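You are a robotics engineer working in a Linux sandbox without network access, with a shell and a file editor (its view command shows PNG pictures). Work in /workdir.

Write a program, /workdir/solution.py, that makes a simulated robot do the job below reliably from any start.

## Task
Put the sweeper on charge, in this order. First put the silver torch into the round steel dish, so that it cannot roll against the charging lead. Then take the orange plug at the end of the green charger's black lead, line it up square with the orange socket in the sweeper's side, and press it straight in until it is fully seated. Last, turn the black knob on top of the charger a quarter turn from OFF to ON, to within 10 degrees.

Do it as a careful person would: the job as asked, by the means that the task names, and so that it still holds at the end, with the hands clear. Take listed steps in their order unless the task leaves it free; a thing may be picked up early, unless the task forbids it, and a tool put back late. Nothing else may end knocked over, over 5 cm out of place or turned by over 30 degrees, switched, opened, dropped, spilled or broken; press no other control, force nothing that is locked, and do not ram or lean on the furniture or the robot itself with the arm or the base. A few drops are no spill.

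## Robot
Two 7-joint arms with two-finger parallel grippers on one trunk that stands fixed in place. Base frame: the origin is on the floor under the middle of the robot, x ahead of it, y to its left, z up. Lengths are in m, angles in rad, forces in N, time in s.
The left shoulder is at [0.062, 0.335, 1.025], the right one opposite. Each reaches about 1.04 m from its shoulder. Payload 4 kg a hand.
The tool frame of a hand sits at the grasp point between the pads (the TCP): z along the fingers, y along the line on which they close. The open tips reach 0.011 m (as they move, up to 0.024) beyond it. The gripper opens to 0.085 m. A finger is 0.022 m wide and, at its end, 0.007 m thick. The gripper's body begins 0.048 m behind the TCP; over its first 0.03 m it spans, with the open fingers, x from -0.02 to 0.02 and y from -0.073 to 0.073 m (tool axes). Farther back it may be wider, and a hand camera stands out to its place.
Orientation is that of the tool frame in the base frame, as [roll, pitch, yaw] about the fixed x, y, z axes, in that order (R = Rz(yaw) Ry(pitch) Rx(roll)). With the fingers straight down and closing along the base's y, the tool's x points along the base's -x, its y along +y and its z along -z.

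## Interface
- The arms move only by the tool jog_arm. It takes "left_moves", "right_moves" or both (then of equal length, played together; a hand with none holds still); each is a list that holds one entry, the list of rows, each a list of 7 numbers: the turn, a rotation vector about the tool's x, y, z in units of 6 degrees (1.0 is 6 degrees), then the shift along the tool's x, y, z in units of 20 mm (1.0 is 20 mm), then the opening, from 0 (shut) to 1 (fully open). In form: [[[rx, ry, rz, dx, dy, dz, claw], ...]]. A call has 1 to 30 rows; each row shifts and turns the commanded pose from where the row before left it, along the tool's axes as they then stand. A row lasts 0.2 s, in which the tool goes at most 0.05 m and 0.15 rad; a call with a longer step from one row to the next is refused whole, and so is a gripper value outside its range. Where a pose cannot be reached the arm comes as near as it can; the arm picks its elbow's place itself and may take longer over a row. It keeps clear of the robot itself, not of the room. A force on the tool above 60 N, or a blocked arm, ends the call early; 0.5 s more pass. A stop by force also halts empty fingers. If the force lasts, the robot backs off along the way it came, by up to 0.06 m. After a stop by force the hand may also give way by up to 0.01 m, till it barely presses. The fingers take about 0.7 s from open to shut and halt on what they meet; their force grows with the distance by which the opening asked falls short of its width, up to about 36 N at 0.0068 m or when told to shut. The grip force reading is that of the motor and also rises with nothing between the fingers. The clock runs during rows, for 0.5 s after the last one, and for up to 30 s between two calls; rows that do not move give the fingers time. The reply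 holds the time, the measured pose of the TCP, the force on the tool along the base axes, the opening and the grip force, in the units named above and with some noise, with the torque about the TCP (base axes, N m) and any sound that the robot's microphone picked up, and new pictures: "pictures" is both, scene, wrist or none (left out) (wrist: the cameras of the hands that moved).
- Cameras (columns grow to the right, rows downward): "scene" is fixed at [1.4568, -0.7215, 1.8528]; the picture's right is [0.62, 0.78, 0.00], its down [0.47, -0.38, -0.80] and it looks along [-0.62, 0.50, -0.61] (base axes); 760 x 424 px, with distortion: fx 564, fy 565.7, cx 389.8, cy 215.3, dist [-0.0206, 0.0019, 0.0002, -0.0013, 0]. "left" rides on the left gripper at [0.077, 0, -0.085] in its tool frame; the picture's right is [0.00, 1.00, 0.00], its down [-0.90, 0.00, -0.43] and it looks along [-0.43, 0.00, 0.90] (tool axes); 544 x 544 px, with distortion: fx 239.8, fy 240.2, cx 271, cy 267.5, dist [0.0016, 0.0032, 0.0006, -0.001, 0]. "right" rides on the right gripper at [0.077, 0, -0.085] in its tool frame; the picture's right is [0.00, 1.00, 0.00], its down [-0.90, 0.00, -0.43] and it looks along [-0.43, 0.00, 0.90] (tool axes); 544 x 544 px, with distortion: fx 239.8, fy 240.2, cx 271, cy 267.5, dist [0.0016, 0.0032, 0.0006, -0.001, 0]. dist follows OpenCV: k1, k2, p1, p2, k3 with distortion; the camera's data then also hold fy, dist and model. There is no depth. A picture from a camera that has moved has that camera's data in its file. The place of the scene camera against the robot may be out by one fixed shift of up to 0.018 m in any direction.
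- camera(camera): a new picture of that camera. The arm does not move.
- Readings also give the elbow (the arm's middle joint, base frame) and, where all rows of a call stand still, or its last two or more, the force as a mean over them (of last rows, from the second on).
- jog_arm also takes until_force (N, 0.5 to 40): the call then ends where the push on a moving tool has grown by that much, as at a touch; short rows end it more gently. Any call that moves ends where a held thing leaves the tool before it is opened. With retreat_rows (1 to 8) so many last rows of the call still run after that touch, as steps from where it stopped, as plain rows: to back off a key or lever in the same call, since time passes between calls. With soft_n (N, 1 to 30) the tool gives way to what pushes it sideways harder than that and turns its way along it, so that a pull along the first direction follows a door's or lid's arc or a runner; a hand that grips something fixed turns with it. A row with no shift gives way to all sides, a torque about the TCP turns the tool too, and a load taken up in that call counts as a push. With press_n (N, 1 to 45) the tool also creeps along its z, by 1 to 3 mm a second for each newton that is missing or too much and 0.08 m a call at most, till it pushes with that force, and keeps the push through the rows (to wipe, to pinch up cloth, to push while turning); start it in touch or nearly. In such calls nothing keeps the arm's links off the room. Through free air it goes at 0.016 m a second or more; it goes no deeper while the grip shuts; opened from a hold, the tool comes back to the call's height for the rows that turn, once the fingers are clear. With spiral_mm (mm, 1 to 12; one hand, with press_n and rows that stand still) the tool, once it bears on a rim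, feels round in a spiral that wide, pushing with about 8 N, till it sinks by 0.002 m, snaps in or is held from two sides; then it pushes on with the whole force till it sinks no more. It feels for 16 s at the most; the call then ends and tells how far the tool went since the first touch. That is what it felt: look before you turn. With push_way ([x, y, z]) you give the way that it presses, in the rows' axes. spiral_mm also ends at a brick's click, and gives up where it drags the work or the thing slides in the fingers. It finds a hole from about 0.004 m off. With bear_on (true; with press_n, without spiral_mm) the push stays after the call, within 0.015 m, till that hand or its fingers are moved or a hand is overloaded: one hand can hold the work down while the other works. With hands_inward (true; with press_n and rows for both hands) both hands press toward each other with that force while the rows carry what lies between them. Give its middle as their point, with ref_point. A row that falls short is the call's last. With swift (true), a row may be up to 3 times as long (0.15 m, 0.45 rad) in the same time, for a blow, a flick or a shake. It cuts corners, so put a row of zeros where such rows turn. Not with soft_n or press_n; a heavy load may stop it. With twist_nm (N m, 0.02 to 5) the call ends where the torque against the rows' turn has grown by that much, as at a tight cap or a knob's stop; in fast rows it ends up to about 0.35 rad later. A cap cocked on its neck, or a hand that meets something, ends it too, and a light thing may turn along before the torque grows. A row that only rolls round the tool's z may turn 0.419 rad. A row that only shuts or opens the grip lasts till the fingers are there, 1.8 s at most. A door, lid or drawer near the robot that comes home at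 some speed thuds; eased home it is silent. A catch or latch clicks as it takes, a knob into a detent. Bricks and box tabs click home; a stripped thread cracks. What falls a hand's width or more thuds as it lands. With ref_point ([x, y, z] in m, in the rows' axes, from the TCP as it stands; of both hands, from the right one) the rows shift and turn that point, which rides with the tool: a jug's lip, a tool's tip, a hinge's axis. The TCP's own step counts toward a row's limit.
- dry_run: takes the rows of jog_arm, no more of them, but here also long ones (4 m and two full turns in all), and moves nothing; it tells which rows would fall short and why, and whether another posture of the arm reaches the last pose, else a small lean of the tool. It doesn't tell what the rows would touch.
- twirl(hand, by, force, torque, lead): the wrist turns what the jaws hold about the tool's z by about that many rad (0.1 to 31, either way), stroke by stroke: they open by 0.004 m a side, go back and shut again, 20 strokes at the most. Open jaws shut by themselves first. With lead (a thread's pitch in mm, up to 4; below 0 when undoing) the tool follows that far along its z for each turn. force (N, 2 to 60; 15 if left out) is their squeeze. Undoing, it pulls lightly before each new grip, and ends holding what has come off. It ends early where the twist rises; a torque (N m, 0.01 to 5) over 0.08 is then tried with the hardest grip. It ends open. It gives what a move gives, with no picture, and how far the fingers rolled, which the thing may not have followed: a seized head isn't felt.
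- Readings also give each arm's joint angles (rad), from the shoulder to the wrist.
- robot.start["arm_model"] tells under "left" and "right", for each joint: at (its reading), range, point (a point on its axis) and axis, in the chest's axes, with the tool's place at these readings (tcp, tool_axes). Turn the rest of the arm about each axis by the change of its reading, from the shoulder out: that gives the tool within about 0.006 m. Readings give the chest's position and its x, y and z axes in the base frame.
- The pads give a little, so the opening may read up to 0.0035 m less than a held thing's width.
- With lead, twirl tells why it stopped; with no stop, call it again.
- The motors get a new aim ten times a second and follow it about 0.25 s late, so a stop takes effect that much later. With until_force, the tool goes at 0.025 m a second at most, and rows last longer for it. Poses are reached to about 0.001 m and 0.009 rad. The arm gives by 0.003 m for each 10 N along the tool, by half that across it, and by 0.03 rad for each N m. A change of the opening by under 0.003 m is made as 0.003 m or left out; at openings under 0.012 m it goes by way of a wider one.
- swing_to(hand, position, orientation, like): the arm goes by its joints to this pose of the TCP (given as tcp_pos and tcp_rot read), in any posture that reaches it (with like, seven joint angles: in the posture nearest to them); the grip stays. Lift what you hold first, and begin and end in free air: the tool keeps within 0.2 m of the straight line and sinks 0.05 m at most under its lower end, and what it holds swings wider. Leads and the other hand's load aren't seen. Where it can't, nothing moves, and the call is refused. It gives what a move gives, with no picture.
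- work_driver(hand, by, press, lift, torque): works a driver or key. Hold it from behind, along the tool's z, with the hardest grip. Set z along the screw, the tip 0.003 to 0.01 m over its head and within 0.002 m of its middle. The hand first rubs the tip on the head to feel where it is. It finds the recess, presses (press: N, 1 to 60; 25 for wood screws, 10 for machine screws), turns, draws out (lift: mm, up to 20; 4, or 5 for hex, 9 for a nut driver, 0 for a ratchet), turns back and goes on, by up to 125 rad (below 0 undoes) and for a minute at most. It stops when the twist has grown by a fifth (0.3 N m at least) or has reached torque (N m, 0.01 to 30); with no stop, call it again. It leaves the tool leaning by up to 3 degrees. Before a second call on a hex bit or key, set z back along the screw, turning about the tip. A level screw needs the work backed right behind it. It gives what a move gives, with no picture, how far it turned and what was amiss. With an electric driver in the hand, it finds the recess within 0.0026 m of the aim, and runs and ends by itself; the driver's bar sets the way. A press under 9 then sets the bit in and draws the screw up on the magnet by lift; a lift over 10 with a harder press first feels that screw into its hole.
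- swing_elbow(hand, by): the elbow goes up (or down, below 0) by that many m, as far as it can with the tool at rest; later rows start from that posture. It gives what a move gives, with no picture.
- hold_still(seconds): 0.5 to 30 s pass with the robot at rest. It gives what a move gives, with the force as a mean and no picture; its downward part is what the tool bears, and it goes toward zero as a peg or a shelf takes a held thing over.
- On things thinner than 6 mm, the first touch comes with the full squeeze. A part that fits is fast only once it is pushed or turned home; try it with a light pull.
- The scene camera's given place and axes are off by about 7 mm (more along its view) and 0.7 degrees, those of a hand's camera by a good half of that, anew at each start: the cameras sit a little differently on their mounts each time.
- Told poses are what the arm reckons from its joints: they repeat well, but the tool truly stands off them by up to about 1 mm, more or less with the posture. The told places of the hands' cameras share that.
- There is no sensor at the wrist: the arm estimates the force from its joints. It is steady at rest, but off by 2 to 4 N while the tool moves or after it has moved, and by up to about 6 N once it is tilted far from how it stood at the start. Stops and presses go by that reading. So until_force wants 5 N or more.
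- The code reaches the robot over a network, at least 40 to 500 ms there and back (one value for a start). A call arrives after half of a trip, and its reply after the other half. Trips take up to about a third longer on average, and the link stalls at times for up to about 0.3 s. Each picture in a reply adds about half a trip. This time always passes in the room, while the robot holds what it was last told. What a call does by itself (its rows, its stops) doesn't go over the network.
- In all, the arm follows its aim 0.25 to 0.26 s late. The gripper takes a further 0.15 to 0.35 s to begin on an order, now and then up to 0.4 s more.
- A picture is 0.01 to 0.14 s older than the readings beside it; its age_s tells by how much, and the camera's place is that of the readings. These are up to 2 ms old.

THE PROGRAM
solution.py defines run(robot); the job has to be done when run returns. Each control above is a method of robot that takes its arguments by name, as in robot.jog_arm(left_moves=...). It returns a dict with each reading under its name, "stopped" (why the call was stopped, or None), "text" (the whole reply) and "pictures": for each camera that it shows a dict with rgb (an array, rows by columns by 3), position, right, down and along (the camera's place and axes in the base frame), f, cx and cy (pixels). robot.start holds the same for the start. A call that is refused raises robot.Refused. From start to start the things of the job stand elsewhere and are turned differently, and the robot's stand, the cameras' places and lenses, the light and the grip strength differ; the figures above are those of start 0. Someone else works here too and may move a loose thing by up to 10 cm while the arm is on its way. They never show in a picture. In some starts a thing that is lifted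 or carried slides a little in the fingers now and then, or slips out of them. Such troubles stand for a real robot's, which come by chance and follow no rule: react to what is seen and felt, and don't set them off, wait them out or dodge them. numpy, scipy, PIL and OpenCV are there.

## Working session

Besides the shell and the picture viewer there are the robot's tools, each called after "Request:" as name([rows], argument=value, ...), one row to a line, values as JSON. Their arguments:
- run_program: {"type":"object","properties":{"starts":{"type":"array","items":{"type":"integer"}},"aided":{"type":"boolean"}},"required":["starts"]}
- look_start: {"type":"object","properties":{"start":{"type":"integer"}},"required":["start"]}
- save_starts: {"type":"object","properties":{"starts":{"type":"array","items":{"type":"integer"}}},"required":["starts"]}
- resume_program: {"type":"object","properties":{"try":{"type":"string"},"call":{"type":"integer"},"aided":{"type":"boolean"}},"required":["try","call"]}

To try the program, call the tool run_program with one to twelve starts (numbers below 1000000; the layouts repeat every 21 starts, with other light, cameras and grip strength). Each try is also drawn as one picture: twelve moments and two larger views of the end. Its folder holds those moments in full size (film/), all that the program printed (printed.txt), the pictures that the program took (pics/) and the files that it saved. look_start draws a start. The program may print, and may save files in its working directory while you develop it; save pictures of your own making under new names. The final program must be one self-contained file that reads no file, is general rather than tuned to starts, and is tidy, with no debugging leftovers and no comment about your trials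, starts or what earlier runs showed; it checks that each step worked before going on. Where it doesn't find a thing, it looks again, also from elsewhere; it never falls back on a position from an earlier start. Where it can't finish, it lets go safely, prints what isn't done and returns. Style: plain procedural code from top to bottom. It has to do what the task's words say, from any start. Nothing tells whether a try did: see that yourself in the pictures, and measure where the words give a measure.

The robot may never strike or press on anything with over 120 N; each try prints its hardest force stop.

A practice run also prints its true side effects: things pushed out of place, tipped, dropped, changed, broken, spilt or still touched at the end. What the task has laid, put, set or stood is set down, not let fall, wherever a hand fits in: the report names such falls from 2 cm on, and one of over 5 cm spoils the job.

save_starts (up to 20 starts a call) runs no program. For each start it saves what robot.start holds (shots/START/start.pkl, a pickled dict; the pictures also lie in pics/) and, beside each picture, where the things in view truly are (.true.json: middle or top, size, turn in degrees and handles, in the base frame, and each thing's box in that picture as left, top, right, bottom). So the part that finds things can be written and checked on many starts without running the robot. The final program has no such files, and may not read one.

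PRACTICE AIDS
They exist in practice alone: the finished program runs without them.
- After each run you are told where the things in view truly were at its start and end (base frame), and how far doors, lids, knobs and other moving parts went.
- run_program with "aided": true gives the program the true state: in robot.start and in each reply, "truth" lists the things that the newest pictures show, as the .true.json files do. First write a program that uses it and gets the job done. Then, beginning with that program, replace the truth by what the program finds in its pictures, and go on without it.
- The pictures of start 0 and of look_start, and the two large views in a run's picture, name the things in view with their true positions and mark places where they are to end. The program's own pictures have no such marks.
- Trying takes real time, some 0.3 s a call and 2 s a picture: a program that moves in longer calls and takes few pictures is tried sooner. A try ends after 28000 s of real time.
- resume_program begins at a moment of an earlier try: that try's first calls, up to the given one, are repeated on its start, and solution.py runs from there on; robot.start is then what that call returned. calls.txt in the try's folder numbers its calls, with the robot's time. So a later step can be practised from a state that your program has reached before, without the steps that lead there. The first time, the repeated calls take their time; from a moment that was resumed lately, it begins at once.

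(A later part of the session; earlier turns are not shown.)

```bash
cd /workdir; ls; ls dev runs; cat dev/p1_core.py
```

```text
dev
pics
runs
shots
solution.py
start0
dev:
aid1.py
aid2.py
aidh.py
big13.png
big2.png
big7.png
big8.png
ex1.py
ex2.py
exh.py
geo.py
lib0.py
m1.png
m2.png
m3.png
mont.py
p1_core.py
p3_torchplan.py
p4_plan.py
simik.py
t_torchplan.py
tab.py

runs:
003_start0
004_start0
005_start10
006_start0
"""Put the sweeper on charge: torch into the dish, plug into the socket, knob to ON."""
import cv2
import numpy as np
from scipy import ndimage, optimize
from scipy.spatial.transform import Rotation

HANDS = ("left", "right")
UP = np.array([0.0, 0.0, 1.0])

# Sizes of the things (m). An outline lists (place along the axis, radius).
BENCH_Z = 0.90
CHARGER_TOP_Z = 1.0
KNOB_TOP_Z = 1.02
DISH_RADIUS, DISH_RIM_Z, DISH_FLOOR_Z = 0.074, 0.942, 0.903
SOCKET_RIM_Z = 0.868
TORCH = np.array([(-0.0835, 0.0135), (-0.06, 0.0145), (0.024, 0.0155), (0.042, 0.022), (0.0835, 0.022)])
PLUG = np.array([(-0.045, 0.008), (-0.024, 0.018), (0.0199, 0.018), (0.02, 0.014), (0.045, 0.014)])
SOCKET = np.array([(-0.033, 0.0207), (0.0, 0.0207)])
WRIST_TO_TCP = 0.3095

# All that is known during one run: the robot, its last readings and what was found.
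now = {}
rng = np.random.default_rng(1)


class Trouble(Exception):
    """A step did not work."""


# ---------------------------------------------------------------- geometry

def unit(v):
    v = np.asarray(v, float)
    return v / np.maximum(np.linalg.norm(v, axis=-1, keepdims=True), 1e-12)


def level(angle):
    """The level direction with this bearing."""
    angle = np.asarray(angle, float)
    return np.stack([np.cos(angle), np.sin(angle), np.zeros_like(angle)], -1)


def bearing(v):
    return np.arctan2(v[..., 1], v[..., 0])


def wrapped(angle):
    return (angle + np.pi) % (2 * np.pi) - np.pi


def tool_axes(z, x):
    """Rotation matrices with this z and with x as near to the given one as can be."""
    z, x = np.broadcast_arrays(unit(z), np.asarray(x, float))
    x = unit(x - z * np.sum(x * z, -1, keepdims=True))
    return np.stack([x, np.cross(z, x), z], -1)


def turn(vector):
    return Rotation.from_rotvec(vector).as_matrix()


def turn_between(start, end):
    """The rotation vector, in base axes, that takes one orientation to another."""
    return Rotation.from_matrix(end @ np.swapaxes(start, -1, -2)).as_rotvec()


def combinations(*lists):
    return [g.ravel() for g in np.meshgrid(*lists, indexing="ij")]


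# ---------------------------------------------------------------- the arms' kinematics

def read_arm(model, chest):
    axis = unit(model["axis"])
    low, high = np.array(model["range"]).T
    return {"at": np.array(model["at"]), "low": low, "high": high, "axis": axis,
            "skew": np.array([np.cross(np.eye(3), a) for a in axis]),
            "point": np.array(model["point"]) + chest, "tcp": np.array(model["tcp"]) + chest,
            "tool": tool_axes(model["tool_axes"][2], model["tool_axes"][0])}


def chain(hand, q):
    """Tool place, tool axes, joint places and joint axes for each row of joint angles."""
    arm = now["arms"][hand]
    change = np.atleast_2d(q) - arm["at"]
    rot, shift = np.eye(3)[None], np.zeros((len(change), 3))
    points, axes = np.empty((2, len(change), 7, 3))
    for i, skew in enumerate(arm["skew"]):
        points[:, i] = rot @ arm["point"][i] + shift
        axes[:, i] = rot @ arm["axis"][i]
        angle = change[:, i, None, None]
        rot = rot @ (np.eye(3) + np.sin(angle) * skew + (1 - np.cos(angle)) * (skew @ skew))
        shift = points[:, i] - rot @ arm["point"][i]
    return rot @ arm["tcp"] + shift, rot @ arm["tool"], points, axes


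def solve(hand, q, place, rot, rounds):
    """Move the joints by least steps toward the tool poses; also gives the error left."""
    arm = now["arms"][hand]
    for k in range(rounds + 1):
        tcp, tool, points, axes = chain(hand, q)
        error = np.hstack([place - tcp, 0.3 * turn_between(tool, rot)])
        if k == rounds:
            return q, np.linalg.norm(error, axis=1)
        slope = np.concatenate([np.cross(axes, tcp[:, None] - points), 0.3 * axes], 2)
        square = np.swapaxes(slope, 1, 2) @ slope + 2e-4 * np.eye(6)
        step = (slope @ np.linalg.solve(square, error[..., None]))[..., 0]
        step *= np.minimum(1, 0.35 / (np.abs(step).max(1, keepdims=True) + 1e-9))
        q = np.clip(q + step, arm["low"], arm["high"])


def postures(hand, place, rot, each):
    """Several postures for every tool pose: the angles and the pose that each belongs to."""
    arm = now["arms"][hand]
    which = np.repeat(np.arange(len(place)), each)
    place, rot = place[which], rot[which]
    out = place - WRIST_TO_TCP * rot[:, :, 2] - arm["point"][1]
    facing = bearing(np.cross(arm["axis"][1], UP))
    q = rng.uniform([-0.5, 0.3, -0.7, 1.0, -2.4, -1.2, -2.6], [0.5, 0.9, 0.7, 1.8, 2.4, 1.6, 2.6], (len(which), 7))
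    q[:, 0] += wrapped(arm["at"][0] + (bearing(out) - facing) * arm["axis"][0, 2])
    q[::each] = joints(hand)
    q, _ = solve(hand, q, place, rot, 14)
    q[:, 4::2] = np.where(np.abs(q[:, 4::2]) >= arm["high"][4::2], -0.95 * q[:, 4::2], q[:, 4::2])
    q, error = solve(hand, q, place, rot, 14)
    return q[error < 5e-4], which[error < 5e-4]


# ---------------------------------------------------------------- keeping clear

def finger_reach(width):
    """How far the finger tips stand beyond the TCP."""
    return 0.024 - 0.057 + np.sqrt(0.057 ** 2 - (width / 2 - 0.0065) ** 2)


def hand_balls(width):
    """Balls (x, y, z, radius) in the tool frame that cover the hand, margin included."""
    tip, half = finger_reach(width), width / 2
    balls = [(0, 0, -0.265, 0.058), (0, 0, -0.215, 0.054), (0, 0, -0.165, 0.052), (0, 0, -0.12, 0.047),
             (0, 0, -0.07, 0.027), (0.085, 0, -0.094, 0.033)]
    for side in (-1, 1):
        balls += [(0.06, side * 0.028, -0.148, 0.032), (-0.044, side * 0.008, -0.09, 0.023),
                  (0, side * (0.03 + 0.3 * width), -0.06, 0.024), (0, side * (half + 0.012), tip - 0.05, 0.021)]
        balls += [(x, side * (half + y), tip - z, 0.002)
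                  for x in (-0.011, 0.011) for y, z in ((0.007, 0), (0.008, 0.012), (0.009, 0.025))]
    return np.array(balls)


def hand_in_room(place, rot, balls):
    return place[:, None] + balls[:, :3] @ np.swapaxes(rot, 1, 2)


def link_balls(points):
    """Balls along upper arm and forearm: their middles and radii, margin included."""
    upper, fore = np.linspace(0.3, 1, 6)[:, None], np.linspace(0.2, 1, 5)[:, None]
    middles = np.concatenate([points[:, 1, None] * (1 - upper) + points[:, 3, None] * upper,
                              points[:, 3, None] * (1 - fore) + points[:, 5, None] * fore], 1)
    return middles, np.array([0.06, 0.06, 0.06, 0.06, 0.068, 0.075, 0.066, 0.058, 0.056, 0.058, 0.064])


def block(origin, angle, low, high):
    """An upright box, given by two corners in a frame with this origin and bearing."""
    rot, low, high = turn(UP * angle), np.array(low), np.array(high)
    return "block", np.array([origin[0], origin[1], 0]) + rot @ (low + high) / 2, rot, (high - low) / 2


def rod(start, end, radius):
    return "rod", np.asarray(start, float), np.asarray(end, float), radius


def distance_to(thing, points):
    kind, middle, other, size = thing
    d = points - middle
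    if kind == "block":
        d = np.abs(d @ other) - size
        return np.linalg.norm(np.maximum(d, 0), axis=-1) + np.minimum(d.max(-1), 0)
    if kind == "rod":
        along = other - middle
        share = np.clip(d @ along / (along @ along), 0, 1)
        return np.linalg.norm(d - share[..., None] * along, axis=-1) - size
    return np.hypot(np.hypot(d[..., 0], d[..., 1]) - other, np.maximum(d[..., 2], 0)) - size


def obstacles(hand, without=()):
    """The robot's own parts and all that is known of the room, but for the things named."""
    other = HANDS[hand == "left"]
    tcp, tool, points, _ = (x[0] for x in chain(other, joints(other)))
    own = now["arms"][hand]["point"]
    things = [block((0, 0), 0, (-0.12, -0.46, 0.8), (0.18, 0.46, 0.9)), rod((0, 0, 0.9), (0, 0, 1.9), 0.05),
              rod((0, 0, 1.6), (0, 0, 1.9), 0.12), rod(own[0], own[1], 0.05), rod(points[0], points[1], 0.06),
              rod(points[1], points[3], 0.07), rod(points[3], points[5], 0.07),
              rod(points[5], tcp - 0.04 * tool[:, 2], 0.09)]
    for name, parts in now["room"].items():
        if name not in without:
            things += parts
    return things


def gaps(middles, radii, things):
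    return np.min([distance_to(thing, middles) for thing in things], 0) - radii


def ease_of_gaps(gap, radii):
    """1 with room to spare, 0 at the margin, below 0 in touch. Finger tips may come close."""
    return np.minimum(gap / np.where(radii > 0.01, 0.025, 0.002), 1).min(-1)


def ease_of_posture(hand, q, width, things):
    arm = now["arms"][hand]
    tcp, tool, points, _ = chain(hand, q)
    balls = hand_balls(width)
    links, link_radii = link_balls(points)
    radii = np.concatenate([link_radii, balls[:, 3]])
    gap = gaps(np.concatenate([links, hand_in_room(tcp, tool, balls)], 1), radii, things)
    travel_left = np.minimum(q - arm["low"], arm["high"] - q).min(1)
    return np.minimum(ease_of_gaps(gap, radii), (travel_left - 0.04) / 0.25)


def ease_of_pose(hand, place, rot, width, things):
    """A quick rating of tool poses, by the wrist's distance and the hand's room alone."""
    stretch = np.linalg.norm(place - WRIST_TO_TCP * rot[:, :, 2] - now["arms"][hand]["point"][1], axis=1)
    ease = np.minimum(np.minimum((0.729 - stretch) / 0.025, (stretch - 0.26) / 0.04), 1)
    balls, near = hand_balls(width), ease > 0
    if near.any():
        gap = gaps(hand_in_room(place[near], rot[near], balls), balls[:, 3], things)
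        ease[near] = np.minimum(ease[near], ease_of_gaps(gap, balls[:, 3]))
    return ease


def rehearse(hand, q, legs, things):
    """Play straight moves (place, rot, width) from each posture; gives their ease and end postures."""
    q = np.array(q, ndmin=2)
    ease = np.ones(len(q))
    for place, rot, width in legs:
        start, tool, _, _ = chain(hand, q)
        shift, twist = place - start, turn_between(tool, rot)
        steps = int(max(np.linalg.norm(shift, axis=1).max() / 0.02, np.linalg.norm(twist, axis=1).max() / 0.08)) + 1
        for share in np.arange(1, steps + 1) / steps:
            live = ease > -2
            if not live.any():
                return ease, q
            goal = start[live] + share * shift[live], turn(share * twist[live]) @ tool[live]
            after, error = solve(hand, q[live], *goal, 3)
            smooth = (0.45 - np.abs(after - q[live]).max(1)) / 0.2
            ease[live] = np.min([ease[live], ease_of_posture(hand, after, width, things),
                                 smooth, (0.002 - error) / 0.001], 0)
            q[live] = after
    return ease, q


def best_course(hand, legs, worth, things, each=12):
    """Of several courses, each a row in every leg, choose one and the posture to begin it in."""
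    q, which = postures(hand, legs[0][0], legs[0][1], each)
    free = ease_of_posture(hand, q, legs[0][2], things) > 0
    q, which = q[free], which[free]
    if not len(q):
        return None
    ease, _ = rehearse(hand, q, [(place[which], rot[which], width) for place, rot, width in legs], things)
    score = ease + worth[which] - 0.04 * np.abs(q - joints(hand)).max(1) - 0.08 * np.abs(q[:, 2])
    best = np.argmax(np.where(ease > 0, score, -np.inf))
    if ease[best] <= 0:
        return None
    return {"hand": hand, "q": q[best], "index": which[best], "ease": ease[best], "score": score[best],
            "poses": [(place[which[best]], rot[which[best]]) for place, rot, _ in legs]}


def joint_route(hand, goal, things):
    """Postures that lead to the goal with free straight joint moves between them."""
    arm, start, width = now["arms"][hand], joints(hand), opening(hand)
    least = min(0.3, ease_of_posture(hand, np.array([start, goal]), width, things).min() - 0.05)

    def free(a, b):
        steps = np.linspace(a, b, int(np.abs(b - a).max() / 0.05) + 2)
        return ease_of_posture(hand, steps, width, things).min() >= least

    if free(start, goal):
        return [goal]
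    upright = np.array([0, 0.1, 0, 1.1, 0, 1.5, 0])
    for spread in (0.15, 0.35, 0.7, 1.2):
        lifts = rng.uniform(0, 0.9, (150, 1)) * [0, 1, 1, 1, 0, 0.5, 0]
        vias = [end + lifts * (upright - end) + rng.normal(0, spread, (150, 7)) * [1, 0.5, 1, 0.5, 1, 1, 1]
                for end in (start, (start + goal) / 2, goal)]
        vias = np.clip(np.vstack(vias), arm["low"] + 0.15, arm["high"] - 0.15)
        vias = vias[ease_of_posture(hand, vias, width, things) > 0.6]
        vias = vias[np.argsort(np.linalg.norm(vias - start, axis=1) + np.linalg.norm(vias - goal, axis=1))][:70]
        outward, inward = [], []
        for via in vias:
            from_start, to_goal = free(start, via), free(via, goal)
            if from_start and to_goal:
                return [via, goal]
            outward += [via] * int(from_start)
            inward += [via] * int(to_goal)
        for first in outward[:10]:
            for second in inward[:10]:
                if free(first, second):
                    return [first, second, goal]
    raise Trouble("no free way for the %s arm" % hand)


# ---------------------------------------------------------------- moving

def joints(hand):
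    return np.array(now["state"][hand + "_joint angles"])


def opening(hand):
    return float(np.clip(now["state"][hand + "_width"], 0, 0.085))


def pose(hand):
    state = now["state"]
    return np.array(state[hand + "_tcp_pos"]), Rotation.from_euler("xyz", state[hand + "_tcp_rot"]).as_matrix()


def force(hand):
    return np.array(now["state"][hand + "_wrist_force"])


def jog(hand, rows, **options):
    """Send rows of (turn, shift) in tool axes with the opening last asked; tells why it stopped."""
    claw = now["width"][hand] / 0.085
    rows = [[*map(float, twist / np.radians(6)), *map(float, shift / 0.02), float(claw)] for twist, shift in rows]
    for first in range(0, len(rows), 30):
        try:
            now["state"] = now["robot"].jog_arm(**{hand + "_moves": [rows[first:first + 30]]}, **options)
        except now["robot"].Refused as refusal:
            raise Trouble("a move was refused: %s" % refusal)
        if now["state"]["stopped"]:
            return now["state"]["stopped"]
    return None


def rest(hand, count, **options):
    return jog(hand, [(np.zeros(3), np.zeros(3))] * count, **options)


def set_fingers(hand, width):
    now["width"][hand] = min(width, 0.085)
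    rest(hand, 3)


def glide(hand, poses, step=0.025, **options):
    """Take the tool along straight lines through the poses; tells why it stopped early."""
    here, tool = pose(hand)
    rows = []
    for place, rot in poses:
        twist = tool.T @ turn_between(tool, rot)
        count = int(max(np.linalg.norm(place - here) / step, np.linalg.norm(twist) / min(0.1, 5 * step))) + 1
        rows += [(twist / count, (tool @ turn(twist * k / count)).T @ (place - here) / count) for k in range(count)]
        here, tool = place, rot
    return jog(hand, rows, **options)


def go(hand, poses, step=0.025):
    """Glide through free air and check that the tool arrived."""
    stopped = glide(hand, poses, step)
    if stopped or np.linalg.norm(pose(hand)[0] - poses[-1][0]) > 0.006:
        raise Trouble("the %s hand fell short (%s)" % (hand, stopped))


def travel(hand, goal):
    """Swing the arm by its joints into a posture, round all that is known."""
    start = joints(hand)
    for q in joint_route(hand, goal, obstacles(hand)):
        for part in np.linspace(start, q, int(np.abs(q - start)[:6].max() / 1.0) + 2)[1:]:
            place, rot, _, _ = chain(hand, part)
            angles = Rotation.from_matrix(rot[0]).as_euler("xyz")
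            try:
                now["state"] = now["robot"].swing_to(hand=hand, position=place[0].tolist(),
                                                     orientation=angles.tolist(), like=part.tolist())
            except now["robot"].Refused as refusal:
                raise Trouble("a swing was refused: %s" % refusal)
            if now["state"]["stopped"] or np.abs(joints(hand) - part).max() > 0.25:
                raise Trouble("the %s arm did not get there (%s)" % (hand, now["state"]["stopped"]))
        start = q


# ---------------------------------------------------------------- the room

def note_charger(knob, angle):
    """The charger is screwed to a corner of the bench; tall things stand at that end."""
    now["knob"], now["angle"] = knob, angle
    now["room"]["bench"] = [block(knob, angle, (-0.15, -0.09, 0.6), (0.65, 1.15, BENCH_Z)),
                            block(knob, angle, (0.13, -0.09, BENCH_Z), (0.29, 0.14, 1.05)),
                            block(knob, angle, (-0.15, 0.85, BENCH_Z), (0.65, 1.15, 1.2))]
    now["room"]["charger"] = [block(knob, angle, (-0.125, -0.11, BENCH_Z), (0.058, 0.095, CHARGER_TOP_Z))]
    now["room"]["knob"] = [rod((*knob[:2], CHARGER_TOP_Z), (*knob[:2], 1.005), 0.02)]


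def note_socket(rim):
    """The socket stands off the sweeper's side, under the cab's door and its handle."""
    now["socket"], angle = rim, now["angle"]
    now["room"]["sweeper"] = [block(rim, angle, (-1.2, 0.047, 0), (0.18, 1.0, 1.2)),
                              block(rim, angle, (-1.2, 0.005, 1.13), (0.375, 1.0, 2.1)),
                              block(rim, angle, (-1.2, 0.005, 1.0), (-0.07, 1.0, 1.13)),
                              block(rim, angle, (-1.2, -0.07, 0), (-0.33, 1.0, 1.1)),
                              block(rim, angle, (0.32, -0.04, 1.24), (0.375, 0.01, 1.5))]
    now["room"]["socket"] = [block(rim, angle, (-0.026, -0.026, rim[2] - 0.04), (0.026, 0.05, rim[2]))]


def note_dish(middle):
    now["dish"] = np.array([middle[0], middle[1], DISH_RIM_Z])
    now["room"]["dish"] = [("ring", now["dish"] - 0.003 * UP, DISH_RADIUS - 0.003, 0.003)]


def note_lying(name, middle, axis, outline):
    now[name] = middle, axis
    radius = outline[:, 1].max()
    now["room"][name] = [rod(middle + (outline[0, 0] + radius / 2) * axis,
                             middle + (outline[-1, 0] - radius / 2) * axis, radius)]
```

```bash
cd /workdir; cat dev/p3_torchplan.py; cat dev/p4_plan.py; cat dev/aidh.py; cat dev/aid2.py
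```

```text
# ---------------------------------------------------------------- planning for the torch

def grip_pose(middle, axis, spot, lean, bite, flip, roll):
    """The tool's pose on a rod: `spot` along its axis, leaning toward its front, rolled round it.

    The pads reach `bite` past the axis; `flip` tells toward which end the camera stands.
    """
    spot, lean, bite, flip, roll = (np.asarray(x, float)[..., None] for x in (spot, lean, bite, flip, roll))
    side = unit(np.cross(UP, axis))
    above = np.cos(roll) * np.cross(axis, side) + np.sin(roll) * side
    height = 0.0232 * np.cos(lean) + 0.011 * np.abs(np.sin(lean)) - bite
    rot = tool_axes(np.sin(lean) * axis - np.cos(lean) * above, flip * (np.cos(lean) * axis + np.sin(lean) * above))
    return middle + spot * axis + height * above, rot


def drawn_in(hand, place, rot):
    """The pose, shifted on the level toward the shoulder where the arm would be too straight."""
    out = place - WRIST_TO_TCP * rot[..., 2] - now["arms"][hand]["point"][1]
    room = np.sqrt(np.maximum(0.718 ** 2 - out[..., 2:] ** 2, 0.01))
    return place - unit(out * [1, 1, 0]) * np.maximum(np.linalg.norm(out[..., :2], axis=-1, keepdims=True) - room, 0), rot


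def torch_on_bench(x, y, angle):
    """Middle and axis (toward the head) of a torch that lies on the bench."""
    x, y, angle = np.broadcast_arrays(x, y, angle)
    return np.stack([x, y, np.full(x.shape, BENCH_Z + 0.019)], -1), unit(level(angle) + 0.06 * UP)


def torch_in_dish(angle):
    """The torch is longer than the dish: its head lies on the floor, its tail on the rim."""
    slope, ahead = 0.25, level(angle)
    axis = np.cos(slope) * ahead - np.sin(slope) * UP
    edge = now["dish"] + 0.049 * ahead + (DISH_FLOOR_Z - DISH_RIM_Z) * UP
    return edge + TORCH[-1, 1] * (np.sin(slope) * ahead + np.cos(slope) * UP) - TORCH[-1, 0] * axis, axis


def torch_aloft(middle, axis, lean, clear):
    """The torch above a goal, all of it over the height `clear`, sloping as suits the hand's reach."""
    axis = np.where(np.asarray(lean)[..., None] > 0, level(bearing(axis)), axis)
    height = clear + TORCH[-1, 1] + TORCH[-1, 0] * np.maximum(-axis[..., 2:], 0)
    return middle * [1, 1, 0] + height * UP, axis


def torch_grips():
    """Ways to hold the torch (spot, lean, bite, flip) in which neither end meets the palm, and their worth."""
    leans = np.radians([-48, -40, -30, -15, 0, 15, 30, 40, 48, 53, 58])
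    grips = np.column_stack(combinations([-0.05, -0.03, -0.012, 0.006], leans, [0.0105, 0.0065], [-1, 1]))
    spot, lean, bite, flip = grips.T
    fits = ((np.abs(lean) < 0.85) | (spot < -0.04)) & (flip * lean > -0.3)
    worth = -6 * np.abs(spot - 0.01) - 0.25 * np.abs(lean) - 80 * (0.0105 - bite)
    return grips[fits], worth[fits]


def rate_grips(hand, middles, axes, grips, rolls, things, clear=None):
    """For each pose of the torch and each grip: the best rating over the rolls, and that roll."""
    i, j, roll = combinations(np.arange(len(middles)), np.arange(len(grips)), rolls)
    ease = ease_of_pose(hand, *grip_pose(middles[i], axes[i], *grips[j].T, roll), 0.046, things)
    if clear:
        above = grip_pose(*torch_aloft(middles[i], axes[i], grips[j, 1], clear), *grips[j].T, roll)
        ease = np.minimum(ease, ease_of_pose(hand, *above, 0.03, things))
    rating = np.where(ease > 0, ease - 0.5 * np.abs(roll), -9).reshape(len(middles), len(grips), len(rolls))
    return rating.max(2), np.array(rolls)[rating.argmax(2)]


def pick_legs(hand, place, rot, width):
    """From the look at a thing down to the grip."""
    return [(*drawn_in(hand, place - 0.09 * rot[..., 2] + 0.035 * UP, rot), width),
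            (*drawn_in(hand, place - 0.03 * rot[..., 2] + 0.015 * UP, rot), width), (place, rot, width)]


def lay_legs(hand, grip, goal, roll, into_dish):
    """With the torch in hand: over to the goal, down, and away with open fingers."""
    end, rot = grip_pose(*goal, *grip, roll)
    if into_dish:
        over = grip_pose(*torch_aloft(*goal, grip[1], DISH_RIM_Z + 0.012), *grip, roll)
    else:
        over = drawn_in(hand, end + 0.02 * UP, rot)
    return [(*over, 0.03), (end + 0.006 * UP, rot, 0.03), (end, rot, 0.044),
            (*drawn_in(hand, end - 0.07 * rot[..., 2] + 0.02 * UP, rot), 0.044)]


def rate_laying(hand, goals, grips, things, into_dish):
    if into_dish:
        return rate_grips(hand, *goals, grips, [0, -0.3, 0.3, -0.55, 0.55, -0.8, 0.8], things, DISH_RIM_Z + 0.012)
    return rate_grips(hand, *goals, grips, [0, -0.15, 0.15, -0.3, 0.3], things)


def plan_carry(hand, torch, goals, goal_worth, into_dish):
    """The best way for one hand to take the torch and lay it in one of the goal poses.

    A torch that lies a little askew between the fingers is turned square as they shut.
    """
    things = obstacles(hand, without=("torch",))
    grips, worth = torch_grips()
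    skews = np.array([0, -0.15, 0.15, -0.3, 0.3])
    axes = turn(skews[:, None] * UP) @ torch[1]
    take, take_roll = np.empty((2, len(skews), len(grips)))
    for spot in np.unique(grips[:, 0]):
        at = grips[:, 0] == spot
        middles = torch[0] + spot * (torch[1] - axes)
        take[:, at], take_roll[:, at] = rate_laying(hand, (middles, axes), grips[at], things, False)
    take -= 2 * np.abs(skews)[:, None]
    usable = np.flatnonzero(take.max(0) > -5)
    if not len(usable):
        return None
    skew, grips, worth = take.argmax(0)[usable], grips[usable], worth[usable]
    take, take_roll = take[skew, usable], take_roll[skew, usable]
    lay, lay_roll = rate_laying(hand, goals, grips, things, into_dish)
    extra = worth + (goal_worth - 0.1 * np.abs(wrapped(bearing(goals[1]) - bearing(torch[1]))))[:, None]
    rating = np.minimum(take, lay) + 0.3 * (take + lay) + extra
    i, j = np.unravel_index(np.argsort(-(rating + rng.uniform(0, 0.2, rating.shape)), None)[:40], rating.shape)
    i, j = i[np.minimum(take[j], lay[i, j]) > -5], j[np.minimum(take[j], lay[i, j]) > -5]
    if not len(i):
        return None
    axis = axes[skew[j]]
    place, rot = grip_pose(torch[0] + grips[j, :1] * (torch[1] - axis), axis, *grips[j].T, take_roll[j])
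    lift = 0.056 if into_dish else 0.02
    legs = pick_legs(hand, place, rot, 0.046) + [(*drawn_in(hand, place + lift * UP, rot), 0.03)]
    legs += lay_legs(hand, grips[j].T, (goals[0][i], goals[1][i]), lay_roll[i, j], into_dish)
    extra = extra[i, j] - 0.5 * (np.abs(take_roll[j]) + np.abs(lay_roll[i, j])) - 2 * np.abs(skews[skew[j]])
    plan = best_course(hand, legs, extra, things)
    if plan:
        i, j = i[plan["index"]], j[plan["index"]]
        plan.update(grip=grips[j], skew=skews[skew[j]], roll=take_roll[j], lay_roll=lay_roll[i, j],
                    goal=(goals[0][i], goals[1][i]), into_dish=into_dish, lift=lift)
    return plan


def best_of(plans):
    return max((plan for plan in plans if plan), key=lambda plan: plan["score"], default=None)


def dish_goals():
    return torch_in_dish(np.radians(np.arange(0, 360, 10)))


def plan_into_dish(torch):
    return best_of(plan_carry(hand, torch, dish_goals(), 0, True) for hand in HANDS)


def plan_turn_on_bench(torch, is_bare):
    """Lay the torch down on bare bench so that a hand can then bring it into the dish."""
    shifts = np.arange(-0.12, 0.121, 0.03)
    dx, dy, angle = combinations(shifts, shifts, np.radians(np.arange(0, 360, 15)))
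    middles, axes = torch_on_bench(torch[0][0] + dx, torch[0][1] + dy, angle)
    spots = np.linspace(-0.07, 0.07, 6)[:, None]
    free = is_bare(middles[:, None] + spots * axes[:, None]).all(1)
    for share in (1, 0.66, 0.33):
        axis = level(bearing(torch[1]) + share * wrapped(angle - bearing(torch[1])))
        line = (torch[0] + share * (middles - torch[0]))[:, None] + spots * axis[:, None]
        free &= np.linalg.norm((line - now["dish"])[..., :2], axis=-1).min(1) > DISH_RADIUS + 0.02 + 0.025 * share
        free &= gaps(line + 0.03 * UP, 0.025, now["room"]["bench"][1:] + now["room"]["charger"]).min(1) > 0.02 * share
    middles, axes = middles[free], axes[free]
    if not len(middles):
        return None
    grips, worth = torch_grips()
    goal_worth = np.full(len(middles), -9.0)
    for hand in HANDS:
        things, shoulder = obstacles(hand, without=("torch",)), now["arms"][hand]["point"][1]
        lay = rate_laying(hand, dish_goals(), grips, things, True)[0].max(0)
        good = lay > -5
        if good.any():
            take = rate_grips(hand, middles, axes, grips[good], [0], things)[0]
            ready = (np.minimum(take, lay[good]) + worth[good]).max(1)
            askew = np.abs(wrapped(bearing(axes) - bearing(middles - shoulder)))
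            goal_worth = np.maximum(goal_worth, np.where(ready > -1, 2 * ready, -2 - askew))
    goal_worth -= 2 * np.linalg.norm(middles - torch[0], axis=1)
    return best_of(plan_carry(hand, torch, (middles, axes), goal_worth, False) for hand in HANDS)


# ---------------------------------------------------------------- planning for the plug and the knob

def plug_in_tool(lean):
    """Where the plug's middle and axis lie in the tool frame when it is held with this lean."""
    place, rot = grip_pose(np.zeros(3), level(0.0), -0.015, lean, 0.0135, 1, 0)
    return np.einsum("...ji,...j->...i", rot, -place), rot[..., 0, :]


def over_socket(held, heading, gap):
    """The tool's pose that holds the plug nose down, `gap` over the socket, the fingers along `heading`."""
    middle, axis = held
    rot = tool_axes(-UP, level(heading)) @ np.swapaxes(tool_axes(axis, UP), -1, -2)
    return now["socket"] + (gap + PLUG[-1, 0]) * UP - np.einsum("...ij,...j->...i", rot, middle), rot


def plug_carry_legs(place, rot, held, heading, way):
    """From the grip up, half a turn round (the short or the long way), and over the socket."""
    hover, goal = over_socket(held, heading, 0.04)
    twist = turn_between(rot, goal)
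    twist = np.where(np.asarray(way)[..., None] > 0, twist, twist - 2 * np.pi * unit(twist))
    lifted = place + 0.05 * UP
    edge = lifted + 0.45 * (hover - lifted) * [1, 1, 0] - 0.03 * level(now["angle"] + np.pi / 2) + 0.01 * UP
    return [(lifted, rot, 0.036), ((lifted + edge) / 2, turn(twist / 2) @ rot, 0.036), (edge, goal, 0.036), (hover, goal, 0.036)]


def plan_plug():
    """Take the plug with the hand leaning toward its nose, so that it can stay clear of the sweeper's side."""
    lean, off_square, way = combinations(np.radians([42, 48]), np.radians([-45, -30, -15, 0, 15, 30, 45, 55]), [1, -1])
    heading = now["angle"] + np.pi / 2 + off_square
    place, rot = grip_pose(*now["plug"], -0.015, lean, 0.0135, 1, 0 * lean)
    held = plug_in_tool(lean)
    carry = plug_carry_legs(place, rot, held, heading, way)
    seat, goal = over_socket(held, heading, -0.025)
    tail = -np.einsum("nij,nj->ni", carry[1][1], held[1])
    lead_side = np.cross(level(heading), now["knob"] - now["socket"])[:, 2] / 0.6
    worth = 0.3 * np.cross(carry[1][1][:, :, 2], tail)[:, 2] * np.clip(3 * lead_side, -1, 1) - 0.2 * np.abs(off_square)
    plans = []
    for hand in HANDS:
        legs = pick_legs(hand, place, rot, 0.06) + carry + [(seat, goal, 0.052), (seat - 0.09 * goal[:, :, 2], goal, 0.052)]
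        plans.append(best_course(hand, legs, worth, obstacles(hand, without=("plug", "socket")), 16))
    plan = best_of(plans)
    if plan:
        plan.update(lean=lean[plan["index"]], heading=heading[plan["index"]], way=way[plan["index"]])
    return plan


def knob_pose(pointer, height):
    """Fingers down across the knob's ridge, their tips at this height over the charger's top."""
    rot = tool_axes(-UP, level(pointer))
    place = now["knob"] * [1, 1, 0] + (CHARGER_TOP_Z + height + finger_reach(0.009)) * UP
    return np.broadcast_to(place, rot.shape[:-1]), rot


def plan_knob(pointer, goal):
    """Turn the knob's pointer from one bearing to another."""
    flip = np.array([0, np.pi])
    legs = [(*knob_pose(pointer + flip, 0.06), 0.085), (*knob_pose(pointer + flip, 0.009), 0.03),
            (*knob_pose(goal + flip, 0.009), 0.03), (*knob_pose(goal + flip, 0.06), 0.085)]
    plan = best_of(best_course(hand, legs, np.zeros(2), obstacles(hand, without=("knob",)), 30) for hand in HANDS)
    if plan:
        plan["flip"] = flip[plan["index"]]
    return plan


np.set_printoptions(precision=4,suppress=True,linewidth=170)
TR={}
def pic(c):
    r=now['robot'].camera(camera=c)
    for t in r['truth']: TR[t['name']]=t
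    return r
def say(h,tag):
    st=now['state']; print(tag,'t',st['time'],'p',pose(h)[0],'F',force(h),'M',st[h+'_moment'],'w',st[h+'_width'],st[h+'_grip_force'],st['stopped'],[l for l in st['text'].split('\n') if 'sound' in l or 'hear' in l])
def home(h):
    if np.abs(joints(h)-now['home'][h]).max()>0.1: travel(h,now['home'][h])

def run(robot):
    st=robot.start; print(list(st.keys())[-8:])
    now.clear(); now.update(robot=robot,state=st,room={},width={'left':0,'right':.085})
    h='left'; ang=-np.pi/4; now['angle']=ang; now['socket']=np.array([0.594,0.3606,0.868])
    rest(h,2); say(h,'start')
    held=plug_in_tool(np.radians(48))
    a,R=over_socket(held,ang+np.pi/2,0.005)
    for k in range(4):
        glide(h,[(a,R)],0.01); print(pose(h)[0]-a,turn_between(R,pose(h)[1]))
    pic(h); print(TR['orange charge plug']); say(h,'near')
    for k in range(22):
        a,R=pose(h); jog(h,[(np.zeros(3),R.T@-UP*0.002)]+[(np.zeros(3),np.zeros(3))]*2); say(h,'push')
        if force(h)[2]>24 or now['state']['stopped']: break
    pic(h); print(TR['orange charge plug'])
```

```bash
cd /workdir; sed -n 30,55p runs/006_start0/calls.txt | cut -c1-200; cat dev/aid1.py; tail -25 solution.py
```

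```text
30 47.8 s jog_arm
31 49.4 s jog_arm
32 50.8 s jog_arm
33 52.2 s jog_arm
34 52.3 s camera
35 59.0 s jog_arm
36 60.0 s jog_arm
37 60.1 s camera
38 62.4 s jog_arm
39 63.6 s jog_arm
40 63.7 s camera
41 63.9 s camera
42 65.0 s jog_arm
43 66.2 s jog_arm
44 66.3 s camera
45 67.6 s jog_arm
46 68.8 s jog_arm
47 70.0 s jog_arm
48 71.2 s jog_arm
49 72.4 s jog_arm
50 73.6 s jog_arm
51 74.8 s jog_arm
52 76.0 s jog_arm
53 77.3 s jog_arm
54 78.5 s jog_arm
55 79.7 s jog_arm
np.set_printoptions(precision=4,suppress=True,linewidth=170)
TR={}
def pic(c):
    r=now['robot'].camera(camera=c)
    for t in r['truth']: TR[t['name']]=t
    return r
def say(h,tag):
    st=now['state']; print(tag,'t',st['time'],'p',pose(h)[0],'F',force(h),'M',st[h+'_moment'],'w',st[h+'_width'],st[h+'_grip_force'],st['stopped'],[l for l in st['text'].split('\n') if 'sound' in l or 'hear' in l])
def home(h):
    if np.abs(joints(h)-now['home'][h]).max()>0.1: travel(h,now['home'][h])
def run(robot):
    st=robot.start
    now.clear(); now.update(robot=robot,state=st,room={},arms={h:read_arm(st['arm_model'][h],np.array(st['chest position'])) for h in HANDS},width={h:.085 for h in HANDS})
    now['home']={h:joints(h) for h in HANDS}
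    for t in st['truth']: TR[t['name']]=t
    ang=np.radians(TR['orange charge socket']['yaw']); W=turn(UP*ang); o=np.array(TR['orange charge socket']['centre'])-0.013*W[:,1]; o[2]=0
    note_charger(np.array(TR['charger switch']['handles'][0]),ang); note_socket(o+UP*0.868); note_dish(TR['steel parts dish']['centre'])
    note_lying('plug',np.array(TR['orange charge plug']['centre']),W[:,1],PLUG)
    def bare(P):
        L=(P-o)@W; return ~((L[...,0]<0.5)&(L[...,1]<-0.25))&(L[...,0]>0.42)
    def tt(): t=TR['torch']; return torch_on_bench(*t['centre'][:2],np.radians(t['yaw']))
    for k in range(4):
        torch=tt(); note_lying('torch',*torch,TORCH)
        p=plan_into_dish(torch)
        if not(p and (p['score']>-0.6 or k)): p=plan_turn_on_bench(torch,bare)
        h=p['hand']; print(h,p['into_dish'],p['grip'],p['roll'],p['skew'],p['lay_roll'],p['ease'],p['goal'])
        home(HANDS[h=='left']); set_fingers(h,0.085)
        travel(h,p['q']); pic(h); say(h,'look'); print(TR['torch'])
        if np.linalg.norm(tt()[0]-torch[0])>0.004: print('MOVED'); continue
        set_fingers(h,0.046 if abs(p['roll'])>0.1 else 0.06); go(h,p['poses'][1:2]); pic(h); print(TR['torch']); glide(h,p['poses'][2:3],0.01); say(h,'down')
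        set_fingers(h,0); rest(h,4); say(h,'shut')
        go(h,p['poses'][3:4],0.015); rest(h,3); say(h,'lift'); pic(h); print(TR['torch'])
        go(h,p['poses'][4:5],0.02); say(h,'over'); pic(h); print(TR['torch'])
        glide(h,p['poses'][5:7],0.01); rest(h,3); say(h,'laid'); pic(h); print(TR['torch'])
        set_fingers(h,0.044); go(h,p['poses'][7:],0.015); set_fingers(h,0.085); pic(h); pic('scene'); print(TR['torch'],TR['steel parts dish'])
        if p['into_dish']: break
    now['room'].pop('torch')
    if h=='right': home(h)
    for k in range(3):
        p=plan_plug(); h=p['hand']; print(h,p['lean'],p['heading']-ang,p['way'],p['ease'],p['q'])
        travel(h,p['q']); pic(h); print(TR['orange charge plug'])
        if np.linalg.norm(now['plug'][0]-TR['orange charge plug']['centre'])<0.004: break
        t=TR['orange charge plug']; note_lying('plug',np.array(t['centre']),level(np.radians(t['yaw']+90)),PLUG)
    set_fingers(h,0.06); go(h,p['poses'][1:2]); glide(h,p['poses'][2:3],0.01); say(h,'down'); set_fingers(h,0); rest(h,4); say(h,'shut')
    go(h,p['poses'][3:4],0.015); pic(h); go(h,p['poses'][4:6]); pic(h); go(h,p['poses'][6:7]); rest(h,3); say(h,'hover'); pic(h); pic('scene'); t=TR['orange charge plug']; print(t,now['socket'])
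    held=plug_in_tool(p['lean']); off=(now['socket']-t['centre'])*[1,1,0]
    a,R=over_socket(held,p['heading'],0.005); go(h,[(a+off,R)]); rest(h,3); say(h,'near'); pic(h); print(TR['orange charge plug'])
    for k in range(12):
        a,R=pose(h); jog(h,[(np.zeros(3),R.T@-UP*0.003)]+[(np.zeros(3),np.zeros(3))]*2); say(h,'push')
        if force(h)[2]>38 or now['state']['stopped']: break
    pic(h); print(TR['orange charge plug'])
    a,R=pose(h); jog(h,[(np.zeros(3),R.T@UP*0.004)]+[(np.zeros(3),np.zeros(3))]*2); say(h,'ease')
    set_fingers(h,0.052); a,R=pose(h); go(h,[(a-0.09*R[:,2],R)],0.015); pic(h); pic('scene'); print(TR['orange charge plug'])
    now['room'].pop('plug'); home(h)
    p=plan_knob(ang+np.pi,ang+np.pi/2); h=p['hand']; print(h,p['flip'],p['ease'],p['q'])
    set_fingers(h,0.085); travel(h,p['q']); pic(h); set_fingers(h,0.03); glide(h,p['poses'][1:2],0.01); say(h,'down'); set_fingers(h,0); rest(h,3); say(h,'shut')
    for k in range(6):
        jog(h,[(UP*np.radians(7.5),np.zeros(3))]*2+[(np.zeros(3),np.zeros(3))]*2); say(h,'turn')
    pic(h); print(TR['charger switch'])
    jog(h,[(UP*np.radians(4),np.zeros(3))]+[(np.zeros(3),np.zeros(3))]*2); say(h,'turn')
    set_fingers(h,0.03); a,R=pose(h); go(h,[(a+0.05*UP,R)]); set_fingers(h,0.085); pic(h); print(TR['charger switch']); pic('scene')
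np.set_printoptions(precision=4,suppress=True,linewidth=170)
TR={}
def pic(c):
    r=now['robot'].camera(camera=c)
    for t in r['truth']: TR[t['name']]=t
    return r
def say(h,tag):
    st=now['state']; print(tag,'t',st['time'],'p',pose(h)[0],'F',force(h),'M',st[h+'_moment'],'w',st[h+'_width'],st[h+'_grip_force'],st['stopped'],[l for l in st['text'].split('\n') if 'sound' in l or 'hear' in l])
def home(h):
    if np.abs(joints(h)-now['home'][h]).max()>0.1: travel(h,now['home'][h])

def run(robot):
    st=robot.start; print(list(st.keys())[-8:])
    now.clear(); now.update(robot=robot,state=st,room={},width={'left':0,'right':.085})
    h='left'; ang=-np.pi/4; now['angle']=ang; now['socket']=np.array([0.594,0.3606,0.868])
    rest(h,2); say(h,'start')
    held=plug_in_tool(np.radians(48))
    a,R=over_socket(held,ang+np.pi/2,0.005)
    for k in range(4):
        glide(h,[(a,R)],0.01); print(pose(h)[0]-a,turn_between(R,pose(h)[1]))
    pic(h); print(TR['orange charge plug']); say(h,'near')
    for k in range(22):
        a,R=pose(h); jog(h,[(np.zeros(3),R.T@-UP*0.002)]+[(np.zeros(3),np.zeros(3))]*2); say(h,'push')
        if force(h)[2]>24 or now['state']['stopped']: break
    pic(h); print(TR['orange charge plug'])
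```

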